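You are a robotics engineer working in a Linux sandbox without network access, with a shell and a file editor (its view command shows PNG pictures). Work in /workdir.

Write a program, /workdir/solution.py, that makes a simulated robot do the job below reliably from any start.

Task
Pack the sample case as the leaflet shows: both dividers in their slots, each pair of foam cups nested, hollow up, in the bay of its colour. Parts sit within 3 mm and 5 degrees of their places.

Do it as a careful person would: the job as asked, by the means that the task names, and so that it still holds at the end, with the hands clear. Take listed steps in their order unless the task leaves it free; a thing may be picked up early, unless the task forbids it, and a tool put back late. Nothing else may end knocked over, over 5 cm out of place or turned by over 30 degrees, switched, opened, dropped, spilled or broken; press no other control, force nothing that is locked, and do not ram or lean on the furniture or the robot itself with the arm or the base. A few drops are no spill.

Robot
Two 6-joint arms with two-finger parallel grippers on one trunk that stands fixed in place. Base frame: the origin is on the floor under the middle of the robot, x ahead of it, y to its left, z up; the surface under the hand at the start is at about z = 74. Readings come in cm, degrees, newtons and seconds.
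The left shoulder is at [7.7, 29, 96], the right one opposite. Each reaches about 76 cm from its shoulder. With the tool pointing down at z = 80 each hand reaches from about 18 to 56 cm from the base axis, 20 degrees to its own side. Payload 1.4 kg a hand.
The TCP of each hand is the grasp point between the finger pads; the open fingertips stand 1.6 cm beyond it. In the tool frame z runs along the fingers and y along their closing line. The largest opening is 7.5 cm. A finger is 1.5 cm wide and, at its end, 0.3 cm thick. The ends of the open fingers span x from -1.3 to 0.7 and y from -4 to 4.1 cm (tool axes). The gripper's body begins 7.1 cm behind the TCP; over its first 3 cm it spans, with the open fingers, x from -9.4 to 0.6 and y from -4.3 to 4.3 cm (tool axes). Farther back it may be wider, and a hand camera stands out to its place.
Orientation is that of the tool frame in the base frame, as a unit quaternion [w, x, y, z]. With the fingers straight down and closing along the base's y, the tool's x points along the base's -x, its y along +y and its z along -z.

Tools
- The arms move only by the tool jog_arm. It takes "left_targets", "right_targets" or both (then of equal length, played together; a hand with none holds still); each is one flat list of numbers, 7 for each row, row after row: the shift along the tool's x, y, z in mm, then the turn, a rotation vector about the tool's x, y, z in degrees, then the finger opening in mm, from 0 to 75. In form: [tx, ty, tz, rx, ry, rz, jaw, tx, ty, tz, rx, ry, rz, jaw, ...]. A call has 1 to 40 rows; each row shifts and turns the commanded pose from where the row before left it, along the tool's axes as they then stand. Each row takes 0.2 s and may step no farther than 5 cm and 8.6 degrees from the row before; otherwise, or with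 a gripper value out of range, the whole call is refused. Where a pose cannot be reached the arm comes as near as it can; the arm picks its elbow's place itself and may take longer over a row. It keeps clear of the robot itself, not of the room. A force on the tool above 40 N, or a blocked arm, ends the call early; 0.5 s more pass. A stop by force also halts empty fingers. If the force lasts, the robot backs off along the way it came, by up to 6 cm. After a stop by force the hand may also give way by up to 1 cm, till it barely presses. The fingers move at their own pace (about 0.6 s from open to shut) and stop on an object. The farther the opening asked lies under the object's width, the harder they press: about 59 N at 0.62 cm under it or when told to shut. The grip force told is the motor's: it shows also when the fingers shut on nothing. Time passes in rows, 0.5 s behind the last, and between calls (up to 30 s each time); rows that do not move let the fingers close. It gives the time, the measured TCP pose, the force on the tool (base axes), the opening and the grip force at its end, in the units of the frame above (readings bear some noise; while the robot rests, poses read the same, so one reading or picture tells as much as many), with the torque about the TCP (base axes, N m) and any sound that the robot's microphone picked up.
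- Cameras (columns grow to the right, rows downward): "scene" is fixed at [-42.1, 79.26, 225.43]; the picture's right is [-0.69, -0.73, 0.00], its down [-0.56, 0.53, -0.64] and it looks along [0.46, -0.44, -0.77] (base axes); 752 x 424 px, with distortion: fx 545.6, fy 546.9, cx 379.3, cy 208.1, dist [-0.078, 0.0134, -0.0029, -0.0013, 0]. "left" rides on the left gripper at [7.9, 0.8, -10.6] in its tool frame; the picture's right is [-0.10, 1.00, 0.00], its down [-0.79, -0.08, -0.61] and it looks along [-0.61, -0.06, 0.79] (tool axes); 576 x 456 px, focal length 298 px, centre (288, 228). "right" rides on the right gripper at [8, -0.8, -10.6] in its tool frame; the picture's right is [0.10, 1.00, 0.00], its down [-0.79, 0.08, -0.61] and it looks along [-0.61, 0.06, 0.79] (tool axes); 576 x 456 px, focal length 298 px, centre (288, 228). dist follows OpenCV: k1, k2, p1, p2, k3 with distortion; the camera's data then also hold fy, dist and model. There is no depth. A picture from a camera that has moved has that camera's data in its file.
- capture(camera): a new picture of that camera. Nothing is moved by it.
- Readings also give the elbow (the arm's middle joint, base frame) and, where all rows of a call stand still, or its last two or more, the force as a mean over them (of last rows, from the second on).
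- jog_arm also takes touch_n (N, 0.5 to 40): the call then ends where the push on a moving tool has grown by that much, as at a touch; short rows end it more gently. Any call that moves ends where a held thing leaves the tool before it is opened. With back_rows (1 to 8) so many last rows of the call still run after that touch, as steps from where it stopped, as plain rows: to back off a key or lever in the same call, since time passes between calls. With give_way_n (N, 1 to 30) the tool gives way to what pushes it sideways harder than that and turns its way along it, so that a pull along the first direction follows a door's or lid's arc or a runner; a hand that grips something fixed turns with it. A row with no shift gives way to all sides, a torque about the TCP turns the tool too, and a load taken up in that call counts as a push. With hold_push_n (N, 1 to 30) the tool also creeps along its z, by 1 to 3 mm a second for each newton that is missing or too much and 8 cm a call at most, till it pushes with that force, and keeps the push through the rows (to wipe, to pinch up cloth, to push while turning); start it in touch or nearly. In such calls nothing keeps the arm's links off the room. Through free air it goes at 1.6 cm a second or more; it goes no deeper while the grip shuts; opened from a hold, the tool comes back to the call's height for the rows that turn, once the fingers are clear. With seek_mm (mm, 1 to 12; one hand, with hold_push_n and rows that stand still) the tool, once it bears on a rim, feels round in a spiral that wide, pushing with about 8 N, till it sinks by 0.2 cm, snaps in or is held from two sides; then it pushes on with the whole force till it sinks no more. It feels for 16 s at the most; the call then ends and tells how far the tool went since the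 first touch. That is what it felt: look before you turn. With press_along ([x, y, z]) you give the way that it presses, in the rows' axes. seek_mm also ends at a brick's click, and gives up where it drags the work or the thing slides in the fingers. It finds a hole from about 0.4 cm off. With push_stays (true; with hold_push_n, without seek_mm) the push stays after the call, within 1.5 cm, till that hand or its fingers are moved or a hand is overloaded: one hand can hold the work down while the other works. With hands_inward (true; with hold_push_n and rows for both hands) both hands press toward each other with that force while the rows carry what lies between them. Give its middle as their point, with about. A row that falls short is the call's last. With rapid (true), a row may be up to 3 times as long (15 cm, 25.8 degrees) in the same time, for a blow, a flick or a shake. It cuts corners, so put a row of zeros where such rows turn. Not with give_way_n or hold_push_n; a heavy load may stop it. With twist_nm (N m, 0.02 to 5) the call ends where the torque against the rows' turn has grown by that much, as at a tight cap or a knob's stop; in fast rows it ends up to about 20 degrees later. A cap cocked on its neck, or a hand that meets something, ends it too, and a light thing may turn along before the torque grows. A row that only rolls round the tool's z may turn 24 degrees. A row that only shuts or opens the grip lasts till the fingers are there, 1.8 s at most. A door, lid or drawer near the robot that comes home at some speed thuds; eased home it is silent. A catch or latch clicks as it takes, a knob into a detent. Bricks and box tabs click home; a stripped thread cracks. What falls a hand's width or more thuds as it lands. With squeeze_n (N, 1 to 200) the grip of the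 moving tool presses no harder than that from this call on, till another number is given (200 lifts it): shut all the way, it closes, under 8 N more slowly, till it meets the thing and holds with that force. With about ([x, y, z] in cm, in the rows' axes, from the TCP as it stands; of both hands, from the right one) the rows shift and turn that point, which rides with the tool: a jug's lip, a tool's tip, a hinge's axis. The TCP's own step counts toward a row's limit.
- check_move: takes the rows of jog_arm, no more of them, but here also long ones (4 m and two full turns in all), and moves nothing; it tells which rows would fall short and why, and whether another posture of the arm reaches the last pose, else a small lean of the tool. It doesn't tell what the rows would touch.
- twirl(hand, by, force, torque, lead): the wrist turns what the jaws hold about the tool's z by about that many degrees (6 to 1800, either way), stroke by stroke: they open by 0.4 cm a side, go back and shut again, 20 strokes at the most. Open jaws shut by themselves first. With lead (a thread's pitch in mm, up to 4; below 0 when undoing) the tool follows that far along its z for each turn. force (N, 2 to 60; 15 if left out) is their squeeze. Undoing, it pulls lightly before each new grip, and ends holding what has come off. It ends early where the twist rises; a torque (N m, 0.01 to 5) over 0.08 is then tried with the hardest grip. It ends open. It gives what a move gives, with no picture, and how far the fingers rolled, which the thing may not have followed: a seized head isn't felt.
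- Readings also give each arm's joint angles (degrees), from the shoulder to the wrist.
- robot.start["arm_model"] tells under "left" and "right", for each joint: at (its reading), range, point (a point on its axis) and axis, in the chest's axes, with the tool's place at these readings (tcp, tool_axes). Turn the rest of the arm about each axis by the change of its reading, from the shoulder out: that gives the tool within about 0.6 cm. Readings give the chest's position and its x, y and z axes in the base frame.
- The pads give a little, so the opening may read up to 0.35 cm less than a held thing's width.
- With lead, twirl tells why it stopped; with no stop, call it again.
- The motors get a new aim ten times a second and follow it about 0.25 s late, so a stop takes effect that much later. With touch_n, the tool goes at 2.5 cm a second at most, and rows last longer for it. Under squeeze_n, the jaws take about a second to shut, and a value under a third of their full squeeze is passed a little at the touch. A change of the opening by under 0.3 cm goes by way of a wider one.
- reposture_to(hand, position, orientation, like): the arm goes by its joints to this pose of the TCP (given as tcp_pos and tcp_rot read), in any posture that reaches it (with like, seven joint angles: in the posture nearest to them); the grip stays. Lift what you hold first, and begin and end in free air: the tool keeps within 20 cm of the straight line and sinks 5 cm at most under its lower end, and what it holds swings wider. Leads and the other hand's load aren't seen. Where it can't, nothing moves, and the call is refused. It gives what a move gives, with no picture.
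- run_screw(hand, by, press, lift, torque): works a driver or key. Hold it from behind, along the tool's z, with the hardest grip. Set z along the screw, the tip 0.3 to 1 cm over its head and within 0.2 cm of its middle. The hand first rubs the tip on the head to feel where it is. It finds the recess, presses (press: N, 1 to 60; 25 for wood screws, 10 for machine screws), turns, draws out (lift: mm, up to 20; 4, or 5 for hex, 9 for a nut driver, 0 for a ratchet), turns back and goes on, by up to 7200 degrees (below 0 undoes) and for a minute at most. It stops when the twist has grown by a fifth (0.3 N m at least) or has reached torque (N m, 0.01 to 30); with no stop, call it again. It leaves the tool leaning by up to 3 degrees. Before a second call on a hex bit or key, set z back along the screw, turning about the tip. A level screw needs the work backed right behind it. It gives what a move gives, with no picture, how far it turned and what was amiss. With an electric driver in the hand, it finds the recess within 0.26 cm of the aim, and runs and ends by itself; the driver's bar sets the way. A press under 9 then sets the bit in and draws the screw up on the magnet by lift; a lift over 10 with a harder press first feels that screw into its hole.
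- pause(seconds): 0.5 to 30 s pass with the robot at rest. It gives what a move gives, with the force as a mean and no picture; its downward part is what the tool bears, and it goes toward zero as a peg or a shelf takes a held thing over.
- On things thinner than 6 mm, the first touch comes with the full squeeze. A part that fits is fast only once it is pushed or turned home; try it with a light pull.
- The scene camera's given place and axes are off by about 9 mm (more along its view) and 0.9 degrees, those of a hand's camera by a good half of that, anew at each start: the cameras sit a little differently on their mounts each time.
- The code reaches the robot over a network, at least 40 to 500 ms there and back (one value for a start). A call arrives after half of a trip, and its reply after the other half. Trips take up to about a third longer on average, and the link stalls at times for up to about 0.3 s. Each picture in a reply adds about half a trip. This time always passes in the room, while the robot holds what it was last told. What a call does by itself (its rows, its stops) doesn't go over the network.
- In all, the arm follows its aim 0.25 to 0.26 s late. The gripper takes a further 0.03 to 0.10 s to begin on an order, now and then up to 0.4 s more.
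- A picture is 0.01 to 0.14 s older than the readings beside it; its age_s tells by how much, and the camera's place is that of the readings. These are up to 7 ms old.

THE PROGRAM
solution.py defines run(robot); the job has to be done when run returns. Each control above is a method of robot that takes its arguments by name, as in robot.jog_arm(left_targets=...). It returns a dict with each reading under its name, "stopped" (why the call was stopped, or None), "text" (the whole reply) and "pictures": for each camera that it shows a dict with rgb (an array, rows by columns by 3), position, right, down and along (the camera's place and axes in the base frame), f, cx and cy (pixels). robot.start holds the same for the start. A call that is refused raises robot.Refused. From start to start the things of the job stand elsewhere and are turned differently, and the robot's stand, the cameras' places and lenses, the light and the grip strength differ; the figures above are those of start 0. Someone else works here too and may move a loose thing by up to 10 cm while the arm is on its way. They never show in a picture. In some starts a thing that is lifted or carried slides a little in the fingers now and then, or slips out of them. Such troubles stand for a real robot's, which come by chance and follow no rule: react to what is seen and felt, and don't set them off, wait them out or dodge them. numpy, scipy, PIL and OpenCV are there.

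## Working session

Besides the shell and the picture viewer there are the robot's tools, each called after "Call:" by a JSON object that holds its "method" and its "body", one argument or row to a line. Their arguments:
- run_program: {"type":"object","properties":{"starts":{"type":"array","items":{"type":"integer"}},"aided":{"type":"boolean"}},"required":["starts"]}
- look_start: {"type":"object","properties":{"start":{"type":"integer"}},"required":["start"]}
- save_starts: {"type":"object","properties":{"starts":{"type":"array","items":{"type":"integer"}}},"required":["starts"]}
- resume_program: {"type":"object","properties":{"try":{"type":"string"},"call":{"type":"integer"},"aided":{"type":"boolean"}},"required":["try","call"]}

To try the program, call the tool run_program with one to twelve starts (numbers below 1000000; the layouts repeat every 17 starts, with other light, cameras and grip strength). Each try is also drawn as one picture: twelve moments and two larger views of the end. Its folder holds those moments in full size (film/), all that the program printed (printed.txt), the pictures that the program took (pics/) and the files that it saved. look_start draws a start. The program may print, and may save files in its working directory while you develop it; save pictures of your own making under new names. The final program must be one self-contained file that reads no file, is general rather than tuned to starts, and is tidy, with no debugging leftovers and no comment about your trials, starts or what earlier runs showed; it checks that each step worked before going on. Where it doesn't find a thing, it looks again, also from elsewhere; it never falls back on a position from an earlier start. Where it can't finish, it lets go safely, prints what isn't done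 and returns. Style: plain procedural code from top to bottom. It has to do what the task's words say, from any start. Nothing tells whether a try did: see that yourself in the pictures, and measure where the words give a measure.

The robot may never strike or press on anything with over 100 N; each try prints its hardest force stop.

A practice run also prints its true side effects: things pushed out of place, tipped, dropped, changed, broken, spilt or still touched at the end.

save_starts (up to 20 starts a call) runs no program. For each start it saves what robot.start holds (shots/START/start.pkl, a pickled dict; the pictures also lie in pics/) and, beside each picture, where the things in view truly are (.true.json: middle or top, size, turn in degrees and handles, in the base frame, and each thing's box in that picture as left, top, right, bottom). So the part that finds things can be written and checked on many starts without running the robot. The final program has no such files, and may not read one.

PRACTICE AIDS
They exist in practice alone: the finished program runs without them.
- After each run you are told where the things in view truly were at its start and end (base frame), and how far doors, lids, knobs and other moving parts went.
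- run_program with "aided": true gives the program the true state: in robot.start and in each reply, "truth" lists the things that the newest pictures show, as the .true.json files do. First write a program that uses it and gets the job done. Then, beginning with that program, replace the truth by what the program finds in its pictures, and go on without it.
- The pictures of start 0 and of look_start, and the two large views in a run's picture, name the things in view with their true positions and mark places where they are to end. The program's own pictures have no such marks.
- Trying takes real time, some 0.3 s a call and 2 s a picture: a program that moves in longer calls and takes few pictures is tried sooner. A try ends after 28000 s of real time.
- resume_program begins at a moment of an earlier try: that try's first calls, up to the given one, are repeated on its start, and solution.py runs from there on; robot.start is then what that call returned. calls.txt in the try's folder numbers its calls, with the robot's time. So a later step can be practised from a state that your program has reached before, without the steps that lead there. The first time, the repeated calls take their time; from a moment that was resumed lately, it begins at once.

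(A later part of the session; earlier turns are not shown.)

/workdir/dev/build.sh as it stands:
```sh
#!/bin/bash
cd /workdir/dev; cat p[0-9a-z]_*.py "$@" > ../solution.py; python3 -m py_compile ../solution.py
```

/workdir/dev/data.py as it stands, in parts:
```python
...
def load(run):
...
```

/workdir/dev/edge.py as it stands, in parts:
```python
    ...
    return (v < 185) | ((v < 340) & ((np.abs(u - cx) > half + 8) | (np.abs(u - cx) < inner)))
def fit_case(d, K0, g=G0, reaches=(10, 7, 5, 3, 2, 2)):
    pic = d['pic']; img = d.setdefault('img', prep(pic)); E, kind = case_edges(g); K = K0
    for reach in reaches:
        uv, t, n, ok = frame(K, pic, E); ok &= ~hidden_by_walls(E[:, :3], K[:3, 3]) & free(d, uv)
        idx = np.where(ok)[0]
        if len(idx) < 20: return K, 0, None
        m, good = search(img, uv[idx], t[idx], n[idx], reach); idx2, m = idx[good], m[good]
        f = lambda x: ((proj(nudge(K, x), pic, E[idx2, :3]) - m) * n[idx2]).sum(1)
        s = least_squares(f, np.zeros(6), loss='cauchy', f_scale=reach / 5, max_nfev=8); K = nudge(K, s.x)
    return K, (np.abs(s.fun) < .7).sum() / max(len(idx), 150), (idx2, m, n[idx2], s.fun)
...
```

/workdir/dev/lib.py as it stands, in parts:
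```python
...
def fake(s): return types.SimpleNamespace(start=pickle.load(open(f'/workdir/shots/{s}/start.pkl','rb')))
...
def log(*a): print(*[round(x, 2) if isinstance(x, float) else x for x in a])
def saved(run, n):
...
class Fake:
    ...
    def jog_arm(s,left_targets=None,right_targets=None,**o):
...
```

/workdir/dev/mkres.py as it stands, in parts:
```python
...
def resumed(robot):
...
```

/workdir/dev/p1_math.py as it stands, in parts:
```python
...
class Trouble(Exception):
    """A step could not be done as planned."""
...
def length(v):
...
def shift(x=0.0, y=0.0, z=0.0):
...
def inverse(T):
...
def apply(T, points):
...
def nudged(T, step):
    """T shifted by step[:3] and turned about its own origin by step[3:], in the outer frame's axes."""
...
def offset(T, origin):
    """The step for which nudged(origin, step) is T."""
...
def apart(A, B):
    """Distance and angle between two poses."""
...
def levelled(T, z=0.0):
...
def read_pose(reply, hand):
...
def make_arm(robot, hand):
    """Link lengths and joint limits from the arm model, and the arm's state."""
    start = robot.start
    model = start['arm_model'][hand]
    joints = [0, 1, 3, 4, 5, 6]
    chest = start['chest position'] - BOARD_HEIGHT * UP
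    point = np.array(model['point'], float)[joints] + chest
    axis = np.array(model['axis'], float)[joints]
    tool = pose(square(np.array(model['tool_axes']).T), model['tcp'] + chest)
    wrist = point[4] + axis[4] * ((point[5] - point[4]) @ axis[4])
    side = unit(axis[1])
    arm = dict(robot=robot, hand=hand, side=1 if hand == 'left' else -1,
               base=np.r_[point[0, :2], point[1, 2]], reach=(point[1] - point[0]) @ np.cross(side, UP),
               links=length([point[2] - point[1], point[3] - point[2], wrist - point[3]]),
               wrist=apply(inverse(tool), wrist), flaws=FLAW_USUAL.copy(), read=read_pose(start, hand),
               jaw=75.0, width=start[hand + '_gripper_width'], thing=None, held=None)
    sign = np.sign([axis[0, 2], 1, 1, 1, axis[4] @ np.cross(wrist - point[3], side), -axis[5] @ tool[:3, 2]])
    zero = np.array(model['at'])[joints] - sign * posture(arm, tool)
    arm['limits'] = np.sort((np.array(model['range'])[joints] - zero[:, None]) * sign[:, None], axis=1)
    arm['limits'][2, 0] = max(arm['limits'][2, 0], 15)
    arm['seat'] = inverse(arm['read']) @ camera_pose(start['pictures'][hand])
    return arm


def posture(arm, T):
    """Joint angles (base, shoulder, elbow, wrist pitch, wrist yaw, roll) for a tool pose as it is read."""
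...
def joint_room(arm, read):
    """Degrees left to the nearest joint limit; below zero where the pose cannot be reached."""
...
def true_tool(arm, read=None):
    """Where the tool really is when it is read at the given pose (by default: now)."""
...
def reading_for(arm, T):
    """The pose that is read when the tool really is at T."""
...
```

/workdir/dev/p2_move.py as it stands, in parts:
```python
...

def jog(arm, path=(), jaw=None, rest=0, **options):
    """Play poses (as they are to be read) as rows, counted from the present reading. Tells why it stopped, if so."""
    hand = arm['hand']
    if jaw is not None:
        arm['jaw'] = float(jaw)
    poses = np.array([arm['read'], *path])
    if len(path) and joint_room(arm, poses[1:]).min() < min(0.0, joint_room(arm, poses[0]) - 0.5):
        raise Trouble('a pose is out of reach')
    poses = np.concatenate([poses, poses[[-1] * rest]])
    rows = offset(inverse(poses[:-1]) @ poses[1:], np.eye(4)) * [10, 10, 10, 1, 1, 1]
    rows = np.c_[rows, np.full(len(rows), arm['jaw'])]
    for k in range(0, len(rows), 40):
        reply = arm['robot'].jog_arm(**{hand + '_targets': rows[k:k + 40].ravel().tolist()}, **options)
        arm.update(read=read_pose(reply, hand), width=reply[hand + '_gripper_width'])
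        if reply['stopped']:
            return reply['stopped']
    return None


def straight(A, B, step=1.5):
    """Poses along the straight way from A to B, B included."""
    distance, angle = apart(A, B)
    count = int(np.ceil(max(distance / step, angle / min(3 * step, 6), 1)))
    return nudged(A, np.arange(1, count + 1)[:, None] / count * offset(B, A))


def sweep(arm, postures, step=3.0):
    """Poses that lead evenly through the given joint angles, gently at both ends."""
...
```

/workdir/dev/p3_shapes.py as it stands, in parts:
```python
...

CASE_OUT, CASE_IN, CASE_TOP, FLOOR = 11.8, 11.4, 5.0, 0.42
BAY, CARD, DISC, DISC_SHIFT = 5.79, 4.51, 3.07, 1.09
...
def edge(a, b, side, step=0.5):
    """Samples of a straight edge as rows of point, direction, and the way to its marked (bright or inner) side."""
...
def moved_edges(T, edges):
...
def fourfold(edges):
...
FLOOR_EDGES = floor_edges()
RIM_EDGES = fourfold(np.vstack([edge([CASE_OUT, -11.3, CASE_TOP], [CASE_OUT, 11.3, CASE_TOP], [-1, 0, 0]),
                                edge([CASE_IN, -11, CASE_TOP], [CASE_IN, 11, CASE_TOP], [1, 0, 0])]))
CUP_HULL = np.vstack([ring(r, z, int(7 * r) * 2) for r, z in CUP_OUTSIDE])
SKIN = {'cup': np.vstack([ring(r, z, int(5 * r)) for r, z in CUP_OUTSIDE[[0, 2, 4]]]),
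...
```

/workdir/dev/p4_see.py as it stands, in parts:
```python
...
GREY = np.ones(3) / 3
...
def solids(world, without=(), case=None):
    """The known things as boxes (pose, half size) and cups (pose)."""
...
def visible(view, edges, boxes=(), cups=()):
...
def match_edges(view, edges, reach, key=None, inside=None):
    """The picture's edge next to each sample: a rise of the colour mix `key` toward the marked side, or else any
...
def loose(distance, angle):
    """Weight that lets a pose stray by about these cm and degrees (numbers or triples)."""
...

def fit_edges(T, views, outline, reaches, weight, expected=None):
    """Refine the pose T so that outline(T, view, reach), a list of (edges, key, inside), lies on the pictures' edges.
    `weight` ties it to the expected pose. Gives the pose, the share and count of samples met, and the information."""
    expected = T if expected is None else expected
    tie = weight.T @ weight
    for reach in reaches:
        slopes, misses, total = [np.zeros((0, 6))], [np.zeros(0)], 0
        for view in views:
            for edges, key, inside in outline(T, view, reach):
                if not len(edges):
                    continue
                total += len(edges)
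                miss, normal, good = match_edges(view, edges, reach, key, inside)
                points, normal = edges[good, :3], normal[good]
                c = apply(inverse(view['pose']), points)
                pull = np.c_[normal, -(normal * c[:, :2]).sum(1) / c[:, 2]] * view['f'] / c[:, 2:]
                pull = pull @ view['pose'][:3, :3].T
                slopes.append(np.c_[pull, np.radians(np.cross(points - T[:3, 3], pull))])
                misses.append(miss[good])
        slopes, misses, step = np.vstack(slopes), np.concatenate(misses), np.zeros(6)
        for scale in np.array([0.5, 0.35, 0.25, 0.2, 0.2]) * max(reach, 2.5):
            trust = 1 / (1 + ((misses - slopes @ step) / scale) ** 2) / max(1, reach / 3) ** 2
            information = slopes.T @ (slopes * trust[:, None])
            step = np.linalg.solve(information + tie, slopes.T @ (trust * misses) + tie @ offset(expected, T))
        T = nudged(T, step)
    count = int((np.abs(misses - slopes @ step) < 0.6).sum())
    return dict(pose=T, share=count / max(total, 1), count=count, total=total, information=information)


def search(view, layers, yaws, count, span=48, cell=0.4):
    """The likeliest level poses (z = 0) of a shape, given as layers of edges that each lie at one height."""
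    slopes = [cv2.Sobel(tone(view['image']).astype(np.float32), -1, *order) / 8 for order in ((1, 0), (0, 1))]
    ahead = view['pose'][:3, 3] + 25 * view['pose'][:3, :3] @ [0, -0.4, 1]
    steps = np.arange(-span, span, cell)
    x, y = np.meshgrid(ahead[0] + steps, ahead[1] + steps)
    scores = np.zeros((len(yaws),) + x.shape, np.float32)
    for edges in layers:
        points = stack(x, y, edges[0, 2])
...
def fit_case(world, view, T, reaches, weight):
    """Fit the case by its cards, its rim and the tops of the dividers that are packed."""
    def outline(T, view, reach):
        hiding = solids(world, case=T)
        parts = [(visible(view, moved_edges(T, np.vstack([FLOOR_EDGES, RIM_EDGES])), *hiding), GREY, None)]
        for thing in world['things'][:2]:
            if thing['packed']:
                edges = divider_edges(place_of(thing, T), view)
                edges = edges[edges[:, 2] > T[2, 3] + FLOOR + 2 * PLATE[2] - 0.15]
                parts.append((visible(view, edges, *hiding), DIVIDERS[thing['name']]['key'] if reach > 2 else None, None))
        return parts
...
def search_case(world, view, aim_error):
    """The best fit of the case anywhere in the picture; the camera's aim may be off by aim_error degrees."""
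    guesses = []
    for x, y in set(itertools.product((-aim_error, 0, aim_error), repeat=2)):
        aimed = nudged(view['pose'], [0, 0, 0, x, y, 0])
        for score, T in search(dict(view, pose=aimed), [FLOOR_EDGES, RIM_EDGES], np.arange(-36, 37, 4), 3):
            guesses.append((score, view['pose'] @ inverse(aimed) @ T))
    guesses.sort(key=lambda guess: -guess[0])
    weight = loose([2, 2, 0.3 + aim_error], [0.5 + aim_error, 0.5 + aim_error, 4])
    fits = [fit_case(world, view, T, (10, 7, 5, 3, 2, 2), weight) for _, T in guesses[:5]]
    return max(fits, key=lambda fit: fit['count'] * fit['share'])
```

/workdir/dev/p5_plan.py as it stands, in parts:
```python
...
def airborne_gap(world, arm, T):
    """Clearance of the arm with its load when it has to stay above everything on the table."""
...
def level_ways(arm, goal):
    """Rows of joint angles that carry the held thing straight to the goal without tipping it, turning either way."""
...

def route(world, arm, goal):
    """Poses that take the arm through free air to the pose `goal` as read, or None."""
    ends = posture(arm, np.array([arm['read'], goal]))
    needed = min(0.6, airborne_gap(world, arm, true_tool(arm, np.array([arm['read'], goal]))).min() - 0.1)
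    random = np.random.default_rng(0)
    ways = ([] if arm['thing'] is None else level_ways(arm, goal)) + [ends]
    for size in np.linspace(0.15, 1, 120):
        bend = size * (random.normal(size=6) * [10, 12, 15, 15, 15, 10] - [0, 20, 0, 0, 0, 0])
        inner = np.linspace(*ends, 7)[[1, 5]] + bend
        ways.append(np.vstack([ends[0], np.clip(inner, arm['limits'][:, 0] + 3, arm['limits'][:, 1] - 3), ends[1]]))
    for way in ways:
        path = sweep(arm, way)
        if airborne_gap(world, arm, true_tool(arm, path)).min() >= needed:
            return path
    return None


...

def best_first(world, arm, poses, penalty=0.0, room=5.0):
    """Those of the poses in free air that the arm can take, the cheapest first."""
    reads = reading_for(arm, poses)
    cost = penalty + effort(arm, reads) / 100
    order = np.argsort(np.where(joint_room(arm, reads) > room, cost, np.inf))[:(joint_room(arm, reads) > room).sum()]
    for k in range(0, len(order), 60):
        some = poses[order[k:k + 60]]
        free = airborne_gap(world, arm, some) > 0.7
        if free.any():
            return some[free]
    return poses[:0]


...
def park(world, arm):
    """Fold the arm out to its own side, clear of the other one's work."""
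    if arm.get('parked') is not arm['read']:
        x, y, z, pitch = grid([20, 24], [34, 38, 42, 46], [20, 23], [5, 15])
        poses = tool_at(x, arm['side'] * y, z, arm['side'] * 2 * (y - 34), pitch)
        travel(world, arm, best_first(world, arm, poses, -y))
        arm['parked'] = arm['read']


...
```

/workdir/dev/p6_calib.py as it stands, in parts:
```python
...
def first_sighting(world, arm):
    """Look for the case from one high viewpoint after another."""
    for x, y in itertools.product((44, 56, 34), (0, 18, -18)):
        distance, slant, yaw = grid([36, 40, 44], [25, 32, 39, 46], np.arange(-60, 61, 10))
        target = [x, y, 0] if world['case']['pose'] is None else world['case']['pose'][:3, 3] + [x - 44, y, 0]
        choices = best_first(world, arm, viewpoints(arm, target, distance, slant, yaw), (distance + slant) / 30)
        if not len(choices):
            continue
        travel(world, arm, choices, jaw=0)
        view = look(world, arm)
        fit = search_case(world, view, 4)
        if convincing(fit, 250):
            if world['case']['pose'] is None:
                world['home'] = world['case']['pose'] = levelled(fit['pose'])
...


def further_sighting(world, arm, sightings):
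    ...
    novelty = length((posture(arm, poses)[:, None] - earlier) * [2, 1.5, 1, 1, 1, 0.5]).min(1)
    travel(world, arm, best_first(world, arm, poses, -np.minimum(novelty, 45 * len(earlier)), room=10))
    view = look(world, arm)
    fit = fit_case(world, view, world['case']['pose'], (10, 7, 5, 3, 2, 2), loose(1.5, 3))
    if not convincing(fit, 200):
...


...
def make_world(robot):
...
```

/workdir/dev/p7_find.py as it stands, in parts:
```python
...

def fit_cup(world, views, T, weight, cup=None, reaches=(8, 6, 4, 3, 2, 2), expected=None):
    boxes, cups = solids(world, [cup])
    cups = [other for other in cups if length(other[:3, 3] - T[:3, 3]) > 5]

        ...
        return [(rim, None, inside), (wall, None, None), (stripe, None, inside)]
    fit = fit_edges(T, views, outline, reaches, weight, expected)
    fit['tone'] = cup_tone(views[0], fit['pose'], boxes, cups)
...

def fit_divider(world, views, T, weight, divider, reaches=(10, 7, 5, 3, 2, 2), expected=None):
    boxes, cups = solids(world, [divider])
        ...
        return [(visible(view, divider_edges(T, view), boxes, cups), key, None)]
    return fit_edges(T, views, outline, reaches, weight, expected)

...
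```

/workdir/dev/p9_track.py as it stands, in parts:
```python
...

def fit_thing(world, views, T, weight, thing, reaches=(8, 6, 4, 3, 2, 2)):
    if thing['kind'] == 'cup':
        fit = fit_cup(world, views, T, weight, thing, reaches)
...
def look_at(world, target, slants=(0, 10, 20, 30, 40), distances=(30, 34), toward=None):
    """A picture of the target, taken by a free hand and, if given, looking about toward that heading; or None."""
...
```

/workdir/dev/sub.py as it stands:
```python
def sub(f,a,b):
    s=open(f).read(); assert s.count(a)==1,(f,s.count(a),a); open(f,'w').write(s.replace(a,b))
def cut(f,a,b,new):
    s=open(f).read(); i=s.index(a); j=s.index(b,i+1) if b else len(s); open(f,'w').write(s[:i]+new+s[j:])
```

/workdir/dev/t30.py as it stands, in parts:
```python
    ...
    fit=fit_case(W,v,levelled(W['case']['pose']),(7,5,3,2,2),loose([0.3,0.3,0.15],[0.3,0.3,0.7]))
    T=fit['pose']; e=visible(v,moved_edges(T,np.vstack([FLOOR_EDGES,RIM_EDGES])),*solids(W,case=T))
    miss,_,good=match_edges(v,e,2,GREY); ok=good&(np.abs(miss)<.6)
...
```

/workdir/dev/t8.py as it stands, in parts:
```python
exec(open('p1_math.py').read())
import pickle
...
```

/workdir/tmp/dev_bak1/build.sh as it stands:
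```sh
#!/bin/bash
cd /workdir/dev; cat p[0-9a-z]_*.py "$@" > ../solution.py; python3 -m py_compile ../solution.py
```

```bash
cd /workdir/dev; python3 - <<'E'
from sub import *
sub('p3_shapes.py',"= 11.8, 11.4, 5.0, 0.42","= 11.78, 11.42, 5.0, 0.42")
sub('p3_shapes.py',"""RIM_EDGES = fourfold(np.vstack([edge([CASE_OUT, -11.3, CASE_TOP], [CASE_OUT, 11.3, CASE_TOP], [-1, 0, 0]),
                                edge([CASE_IN, -11, CASE_TOP], [CASE_IN, 11, CASE_TOP], [1, 0, 0])]))
""","""OUTER_RIM = fourfold(edge([CASE_OUT, -11.3, CASE_TOP], [CASE_OUT, 11.3, CASE_TOP], [-1, 0, 0]))
INNER_RIM = fourfold(edge([CASE_IN, -11, CASE_TOP], [CASE_IN, 11, CASE_TOP], [1, 0, 0]))
""")
sub('p4_see.py',"[FLOOR_EDGES, RIM_EDGES], np.arange","[FLOOR_EDGES, np.vstack([OUTER_RIM, INNER_RIM])], np.arange")
sub('p4_see.py',"""        parts = [(visible(view, moved_edges(T, np.vstack([FLOOR_EDGES, RIM_EDGES])), *hiding), GREY, None)]
""","""        parts = [(visible(view, moved_edges(T, edges), *hiding), key, None) for edges, key in
                 ((FLOOR_EDGES, GREY), (INNER_RIM, GREY), (OUTER_RIM, GREY if reach > 2 else None))]
""")
cut('p4_see.py','def fit_edges(','def search(','''def fit_edges(T, views, outline, reaches, weight):
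    """Refine the pose T so that outline(T, view, reach), a list of (edges, key, inside), lies on the pictures' edges.
    `weight` ties it to where it began. Gives the pose, the information in it, the count and the share of the samples
    that were met, and that share for the direction in which it is least."""
    expected, tie = T, weight.T @ weight
    for reach in reaches:
        rows = [np.zeros((0, 9))]
        for view in views:
            for edges, key, inside in outline(T, view, reach):
                if len(edges):
                    miss, normal, found = match_edges(view, edges, reach, key, inside)
                    c = apply(inverse(view['pose']), edges[:, :3])
                    pull = np.c_[normal, -(normal * c[:, :2]).sum(1) / c[:, 2]] * view['f'] / c[:, 2:]
                    pull = pull @ view['pose'][:3, :3].T
                    rows.append(np.c_[pull, np.radians(np.cross(edges[:, :3] - T[:3, 3], pull)),
                                      np.where(found, miss, 1e3), edges[:, 3:5]])
        slopes, misses, directions = np.split(np.vstack(rows), [6, 7], axis=1)
        misses, step = misses[:, 0], np.zeros(6)
        for scale in np.array([0.5, 0.35, 0.25, 0.2, 0.2]) * max(reach, 2.5):
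            trust = (misses < 1e3) / (1 + ((misses - slopes @ step) / scale) ** 2) / max(1, reach / 3) ** 2
            information = slopes.T @ (slopes * trust[:, None])
            step = np.linalg.solve(information + tie, slopes.T @ (trust * misses) + tie @ offset(expected, T))
        T = nudged(T, step)
    met = np.abs(misses - slopes @ step) < np.maximum(0.6, 0.03 * length(slopes[:, :3]))
    ratio = np.linalg.solve(directions.T @ directions + 8 * np.eye(2), directions[met].T @ directions[met] + 5 * np.eye(2))
    return dict(pose=T, information=information, count=met.sum(), share=met.sum() / max(len(met), 1),
                least=np.linalg.eigvals(ratio).real.min())


''')
sub('p7_find.py',"reaches=(8, 6, 4, 3, 2, 2), expected=None):\n    boxes, cups = solids(world, [cup])","reaches=(8, 6, 4, 3, 2, 2)):\n    boxes, cups = solids(world, [cup])")
sub('p7_find.py',"fit = fit_edges(T, views, outline, reaches, weight, expected)","fit = fit_edges(T, views, outline, reaches, weight)")
sub('p7_find.py',"reaches=(10, 7, 5, 3, 2, 2), expected=None):","reaches=(10, 7, 5, 3, 2, 2)):")
sub('p7_find.py',"return fit_edges(T, views, outline, reaches, weight, expected)","return fit_edges(T, views, outline, reaches, weight)")
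E
sed -i 's/np.vstack(\[FLOOR_EDGES,RIM_EDGES\])/np.vstack([FLOOR_EDGES,OUTER_RIM,INNER_RIM])/' v.py t30.py
cat > t32.py <<'E'
from lib import *
cv2.setNumThreads(1)
rng=np.random.default_rng(0); G=[];B=[]
for run,ns in (('015_start2',range(14,120)),('011_start4',range(14,120))):
  for n in ns:
    W,a,v,d=saved(run,n)
    if not d['who'].startswith(('sight_work','set_down','look_at<insp','look_at<find')): continue
    for t in W['things']: t.setdefault('packed',False); t.setdefault('layer',0)
    w=loose([0.3,0.3,0.15],[0.3,0.3,0.7])
    f=fit_case(W,v,levelled(W['case']['pose']),(7,5,3,2,2),w); G.append([n,f['count'],f['share'],f['least']])
    for k in range(2):
        s=np.zeros(2); s[rng.integers(2)]=rng.choice([-1,1])*rng.choice([.4,.8,1.5,3,6])
        g=fit_case(W,v,shift(*s)@levelled(W['case']['pose']),(7,5,3,2,2),w); e=apart(g['pose'],f['pose'])[0]
        if e>0.15: B.append([n,g['count'],g['share'],g['least'],e,abs(s).max()])
G=np.array(G);B=np.array(B)
print(G[np.argsort(G[:,3])][:12]); print(np.percentile(G[:,2],[0,5,50])); print(len(B)); print(B[np.argsort(-B[:,3])][:25])
E
python3 t32.py
```

```text
[[ 76.   233.     0.73   0.57]
 [ 75.   221.     0.77   0.61]
 [ 96.    33.     0.89   0.62]
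 [ 61.   249.     0.81   0.67]
 [ 97.    34.     0.85   0.69]
 [ 59.   243.     0.81   0.7 ]
 [ 57.   302.     0.85   0.7 ]
 [ 60.   252.     0.81   0.72]
 [ 73.   274.     0.84   0.73]
 [ 54.   357.     0.88   0.75]
 [117.   199.     0.82   0.75]
 [ 68.   253.     0.84   0.75]]
[0.73 0.83 0.93]
212
[[104.   190.     0.82   0.8    0.24   0.4 ]
 [ 97.    34.     0.85   0.69   0.17   0.4 ]
 [ 96.    32.     0.89   0.6    0.48   0.4 ]
 [100.    95.     0.7    0.56   0.41   0.4 ]
 [ 68.   201.     0.67   0.49   0.16   0.4 ]
 [ 68.   201.     0.67   0.49   0.16   0.4 ]
 [117.   134.     0.54   0.49   0.38   0.4 ]
 [ 95.     7.     0.5    0.46   6.14   6.  ]
 [ 69.   205.     0.62   0.45   0.49   0.8 ]
 [102.   107.     0.62   0.45   0.64   0.8 ]
 [ 97.    17.     0.61   0.44   1.63   1.5 ]
 [ 58.   266.     0.7    0.42   1.07   0.8 ]
 [ 82.    79.     0.51   0.39   6.25   6.  ]
 [ 69.   196.     0.58   0.38   0.22   0.4 ]
 [ 57.   119.     0.52   0.36   5.95   6.  ]
 [ 95.    18.     0.67   0.35   3.32   3.  ]
 [ 96.    49.     0.41   0.35   5.85   6.  ]
 [ 65.   198.     0.6    0.35   1.05   0.8 ]
 [ 79.   193.     0.51   0.35   0.27   0.4 ]
 [ 95.   153.     0.66   0.34   0.43   0.8 ]
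 [ 81.   147.     0.46   0.34   1.16   1.5 ]
 [ 88.   103.     0.63   0.34   1.52   1.5 ]
 [118.   101.     0.6    0.34   1.29   1.5 ]
 [ 89.    87.     0.53   0.33   0.6    1.5 ]
 [ 75.   149.     0.53   0.33   0.51   0.8 ]]
```

```bash
cd /workdir/dev; python3 mkres.py 015_start5 53; cat > x8.py <<'E'

def run(robot):
    world = resumed(robot)
    old = jog
    def traced(arm, path=(), jaw=None, rest=0, **o):
        poses = np.array([arm['read'], *path])
        rows = offset(inverse(poses[:-1]) @ poses[1:], np.eye(4)) * [10, 10, 10, 1, 1, 1]
        rows = np.c_[rows, np.full(len(rows), arm['jaw'])]
        t=_time.time()
        r = robot.check_move(**{arm['hand'] + '_targets': rows[:40].ravel().tolist()})
        print(arm['hand'], len(rows), _time.time()-t, {k: v for k, v in r.items() if k != 'pictures'})
        s = old(arm, path, jaw, rest, **o)
        print('goal', poses[-1][:3, 3], posture(arm, poses[-1]), 'miss', offset(arm['read'], poses[-1]))
        return s
    globals()['jog'] = traced
    spots = apply(world['home'], [(x, y, 2) for x, y in [(-16, 0), (-8, 24)]])
    for spot in spots:
        try:
            look_at(world, spot, (40, 30, 20), (34, 30))
        except Trouble as t:
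            print(t)
E
./build.sh dbg.py res.py x8.py; grep -n -A3 "view 5[0-3]\]" ../runs/015_start5/log.txt | grep view; sed -n '150,165p' ../runs/015_start5/calls.txt
```

```text
call 137 look_at<survey<take
179:[view 50] right look_at<survey<take
182:[view 51] left look_at<survey<take
186:[view 52] left look_at<survey<take
190:[view 53] left look_at<survey<take
150 464.8 s jog_arm
151 464.9 s capture
152 470.7 s jog_arm
153 476.5 s jog_arm
154 476.7 s capture
155 484.9 s jog_arm
156 491.2 s jog_arm
157 491.3 s capture
158 501.4 s jog_arm
159 506.7 s jog_arm
160 506.8 s capture
161 513.7 s jog_arm
162 516.4 s jog_arm
163 516.5 s capture
164 522.5 s jog_arm
165 527.4 s jog_arm
```

Call:
{"method": "resume_program", "body": {
  "try": "015_start5",
  "call": 137
}}

```text
start 5: the program ran to its end; ended at 430 s after 5 calls; force stops 0; side effects: samples lower is still touched; picture: runs/016_start5/film.png
truly, at the start (base frame, cm): slotted divider middle [21.2, 5.5, 77.0], turned -90.0 degrees; slotted divider middle [17.7, 5.5, 77.0], turned -90.0 degrees; foam cup middle [39.0, 25.5, 76.6], turned -90.0 degrees; foam cup middle [25.0, -14.5, 76.6], turned -10.0 degrees; foam cup middle [42.1, -30.1, 76.6], turned 178.0 degrees; foam cup middle [22.8, 41.8, 76.6], turned -14.0 degrees; foam cup middle [39.7, -17.6, 76.6], turned 103.0 degrees; foam cup middle [25.0, 25.5, 76.6], turned 84.0 degrees; foam cup middle [46.4, 38.9, 76.6], turned 113.0 degrees; foam cup middle [20.3, -34.2, 76.6], turned -37.0 degrees; sample case middle [36.0, 5.5, 77.3], turned -90.0 degrees; sample case board middle [32.0, 5.5, 75.1], turned -90.0 degrees; sample case leaflet middle [61.7, -4.0, 87.3], turned -95.0 degrees
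truly, at the end (base frame, cm): slotted divider middle [22.8, 24.9, 95.9], turned -17.0 degrees; slotted divider middle [17.7, 5.5, 77.0], turned -90.0 degrees; foam cup middle [39.0, 25.5, 76.6], turned -90.0 degrees; foam cup middle [25.0, -14.5, 76.6], turned -10.0 degrees; foam cup middle [42.1, -30.1, 76.6], turned 178.0 degrees; foam cup middle [22.8, 41.8, 76.6], turned -14.0 degrees; foam cup middle [39.7, -17.6, 76.6], turned 103.0 degrees; foam cup middle [25.0, 25.5, 76.6], turned 84.0 degrees; foam cup middle [46.4, 38.9, 76.6], turned 113.0 degrees; foam cup middle [20.3, -34.2, 76.6], turned -37.0 degrees; sample case board middle [32.0, 5.5, 75.1], turned -90.0 degrees; sample case middle [36.0, 5.5, 77.3], turned -90.0 degrees
left 7 0.30530476570129395 {'stopped': None, 'text': 'every row is in reach', 'every row is in reach': ''}
goal [11.48  5.77 21.72] [-86.38   4.44  90.39  92.81  27.3   70.88] miss [-0.06 -0.23  0.19 -0.74  0.76 -0.4 ]
left 10 0.6387066841125488 {'stopped': None, 'text': "left hand would fall short: row 9, 10 (row 9: the arm would meet the robot's body; short by 0.7 cm and 0.0 degrees; no clear posture reaches the last pose from here; it does with the tool turned by [-13.0, 5.0, -5.0] degrees about the base axes)", 'left hand would fall short': "row 9, 10 (row 9: the arm would meet the robot's body; short by 0.7 cm and 0.0 degrees; no clear posture reaches the last pose from here; it does with the tool turned by [-13.0, 5.0, -5.0] degrees about the base axes)"}
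goal [17.92 29.09 20.86] [-25.81 -44.05 124.    83.12  16.95   6.74] miss [ 1.3  -2.12  0.95 -1.24 -1.84  0.72]
the left arm did not get where it was sent (it fell short)
```

```bash
cd /workdir/dev; cp -r /workdir/dev /workdir/tmp/dev_bak2; python3 - <<'E'
from sub import *
# ---- moving
cut('p2_move.py','def jog(','def straight(','''def rows_for(arm, poses):
    """The rows that lead from each pose to the next."""
    rows = offset(inverse(poses[:-1]) @ poses[1:], np.eye(4)) * [10, 10, 10, 1, 1, 1]
    return np.c_[rows, np.full(len(rows), arm['jaw'])]


def jog(arm, path=(), jaw=None, rest=0, **options):
    """Play poses (as they are to be read) as rows, counted from the present reading. Tells why it stopped, if so."""
    hand = arm['hand']
    if jaw is not None:
        arm['jaw'] = float(jaw)
    poses = np.array([arm['read'], *path])
    if len(path) and joint_room(arm, poses[1:]).min() < min(0.0, joint_room(arm, poses[0]) - 0.5):
        raise Trouble('a pose is out of reach')
    rows = rows_for(arm, np.concatenate([poses, poses[[-1] * rest]]))
    for k in range(0, len(rows), 40):
        reply = arm['robot'].jog_arm(**{hand + '_targets': rows[k:k + 40].ravel().tolist()}, **options)
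        arm.update(read=read_pose(reply, hand), width=reply[hand + '_gripper_width'])
        if reply['stopped']:
            return reply['stopped']
    return None


def robot_agrees(arm, path):
    """Whether the robot would follow the poses all the way; it shuns its own body."""
    poses = np.array([arm['read'], *path[::-(1 + len(path) // 41)][::-1]])
    try:
        reply = arm['robot'].check_move(**{arm['hand'] + '_targets': rows_for(arm, poses).ravel().tolist()})
    except arm['robot'].Refused:
        return False
    if 'fall short' in reply['text']: log('   CHECK', reply['text'][:150], posture(arm, poses[-1]))
    return 'fall short' not in reply['text']


''')
sub('p1_math.py',"    arm['limits'][2, 0] = max(arm['limits'][2, 0], 15)\n","    arm['limits'][1:3, 0] = np.maximum(arm['limits'][1:3, 0], [-46, 15])\n")
cut('p5_plan.py','def route(','def best_first(','''def routes(world, arm, goal):
    """One row of poses after another that takes the arm through free air to the pose `goal` as read."""
    ends = posture(arm, np.array([arm['read'], goal]))
    needed = min(0.6, airborne_gap(world, arm, true_tool(arm, np.array([arm['read'], goal]))).min() - 0.1)
    random = np.random.default_rng(0)
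    ways = ([] if arm['thing'] is None else level_ways(arm, goal)) + [ends]
    for size in np.linspace(0.15, 1, 120):
        bend = size * (random.normal(size=6) * [10, 12, 15, 15, 15, 10] - [0, 20, 0, 0, 0, 0])
        inner = np.linspace(*ends, 7)[[1, 5]] + bend
        ways.append(np.vstack([ends[0], np.clip(inner, arm['limits'][:, 0] + 3, arm['limits'][:, 1] - 3), ends[1]]))
    for way in ways:
        path = sweep(arm, way)
        if airborne_gap(world, arm, true_tool(arm, path)).min() >= needed:
            yield path


def travel(world, arm, choices, jaw=None):
    """Go through free air to the first of the true tool poses that there is a way to. Tells whether there was one."""
    goals = reading_for(arm, np.reshape(choices, (-1, 4, 4)))
    for goal in goals[joint_room(arm, goals) > 0.5][:5]:
        for path in itertools.islice(routes(world, arm, goal), 3):
            if robot_agrees(arm, path):
                stopped = jog(arm, path, jaw, rest=1)
                distance, angle = apart(goal, arm['read'])
                if stopped or distance > 1.5 or angle > 4:
                    raise Trouble(f"the {arm['hand']} arm did not get where it was sent ({stopped or 'it fell short'})")
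                return True
    return False


''')
sub('p5_plan.py',"""        travel(world, arm, best_first(world, arm, poses, -y))
""","""        if not travel(world, arm, best_first(world, arm, poses, -y)):
            raise Trouble(f"the {arm['hand']} arm cannot get out of the way")
""")
sub('p6_calib.py',"""        if not len(choices):
            continue
        travel(world, arm, choices, jaw=0)
""","""        if not travel(world, arm, choices, jaw=0):
            continue
""")
sub('p6_calib.py',"""    travel(world, arm, best_first(world, arm, poses, -np.minimum(novelty, 45 * len(earlier)), room=10))
""","""    if not travel(world, arm, best_first(world, arm, poses, -np.minimum(novelty, 45 * len(earlier)), room=10)):
        return []
""")
E
python3 - <<'E'
import sys; sys.path.insert(0,'/workdir/dev')
from lib import *
W=make_world(fake(0)); print(W['arms'][0]['limits'])
# shoulder angles used in earlier runs
for run in ('015_start2','011_start4','015_start5'):
    q=[]
    for f in sorted(glob.glob(f'/workdir/runs/{run}/view*.pkl')):
        d=pickle.load(open(f,'rb')); q+=[posture(a,a['read']) for a in d['world']['arms']]
    q=np.array(q); print(run,q.min(0),q.max(0), np.sort(np.unique(q[:,1].round()))[:8])
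E
```

```text
[[-172.99  148.01]
 [ -46.    117.98]
 [  15.    161.26]
 [ -74.25  101.75]
 [ -88.     88.  ]
 [-118.01  117.99]]
015_start2 [ -74.21  -30.17   31.24   -1.53  -34.67 -111.95] [ 67.09  58.37 138.53  96.24  35.23 112.53] [-30. -20. -19. -18. -16. -12. -11. -10.]
011_start4 [ -66.44   -9.12   26.68   -3.39  -34.03 -106.64] [ 56.46  62.32 128.87  94.65  42.    98.19] [-9. -5. -4. -3. -2. -1. -0.  2.]
015_start5 [ -83.8   -29.32   42.33   32.64  -21.59 -111.32] [ 67.34  49.02 121.81  96.08  27.87 110.7 ] [-29. -16. -11. -10.  -9.  -8.  -7.  -5.]
```

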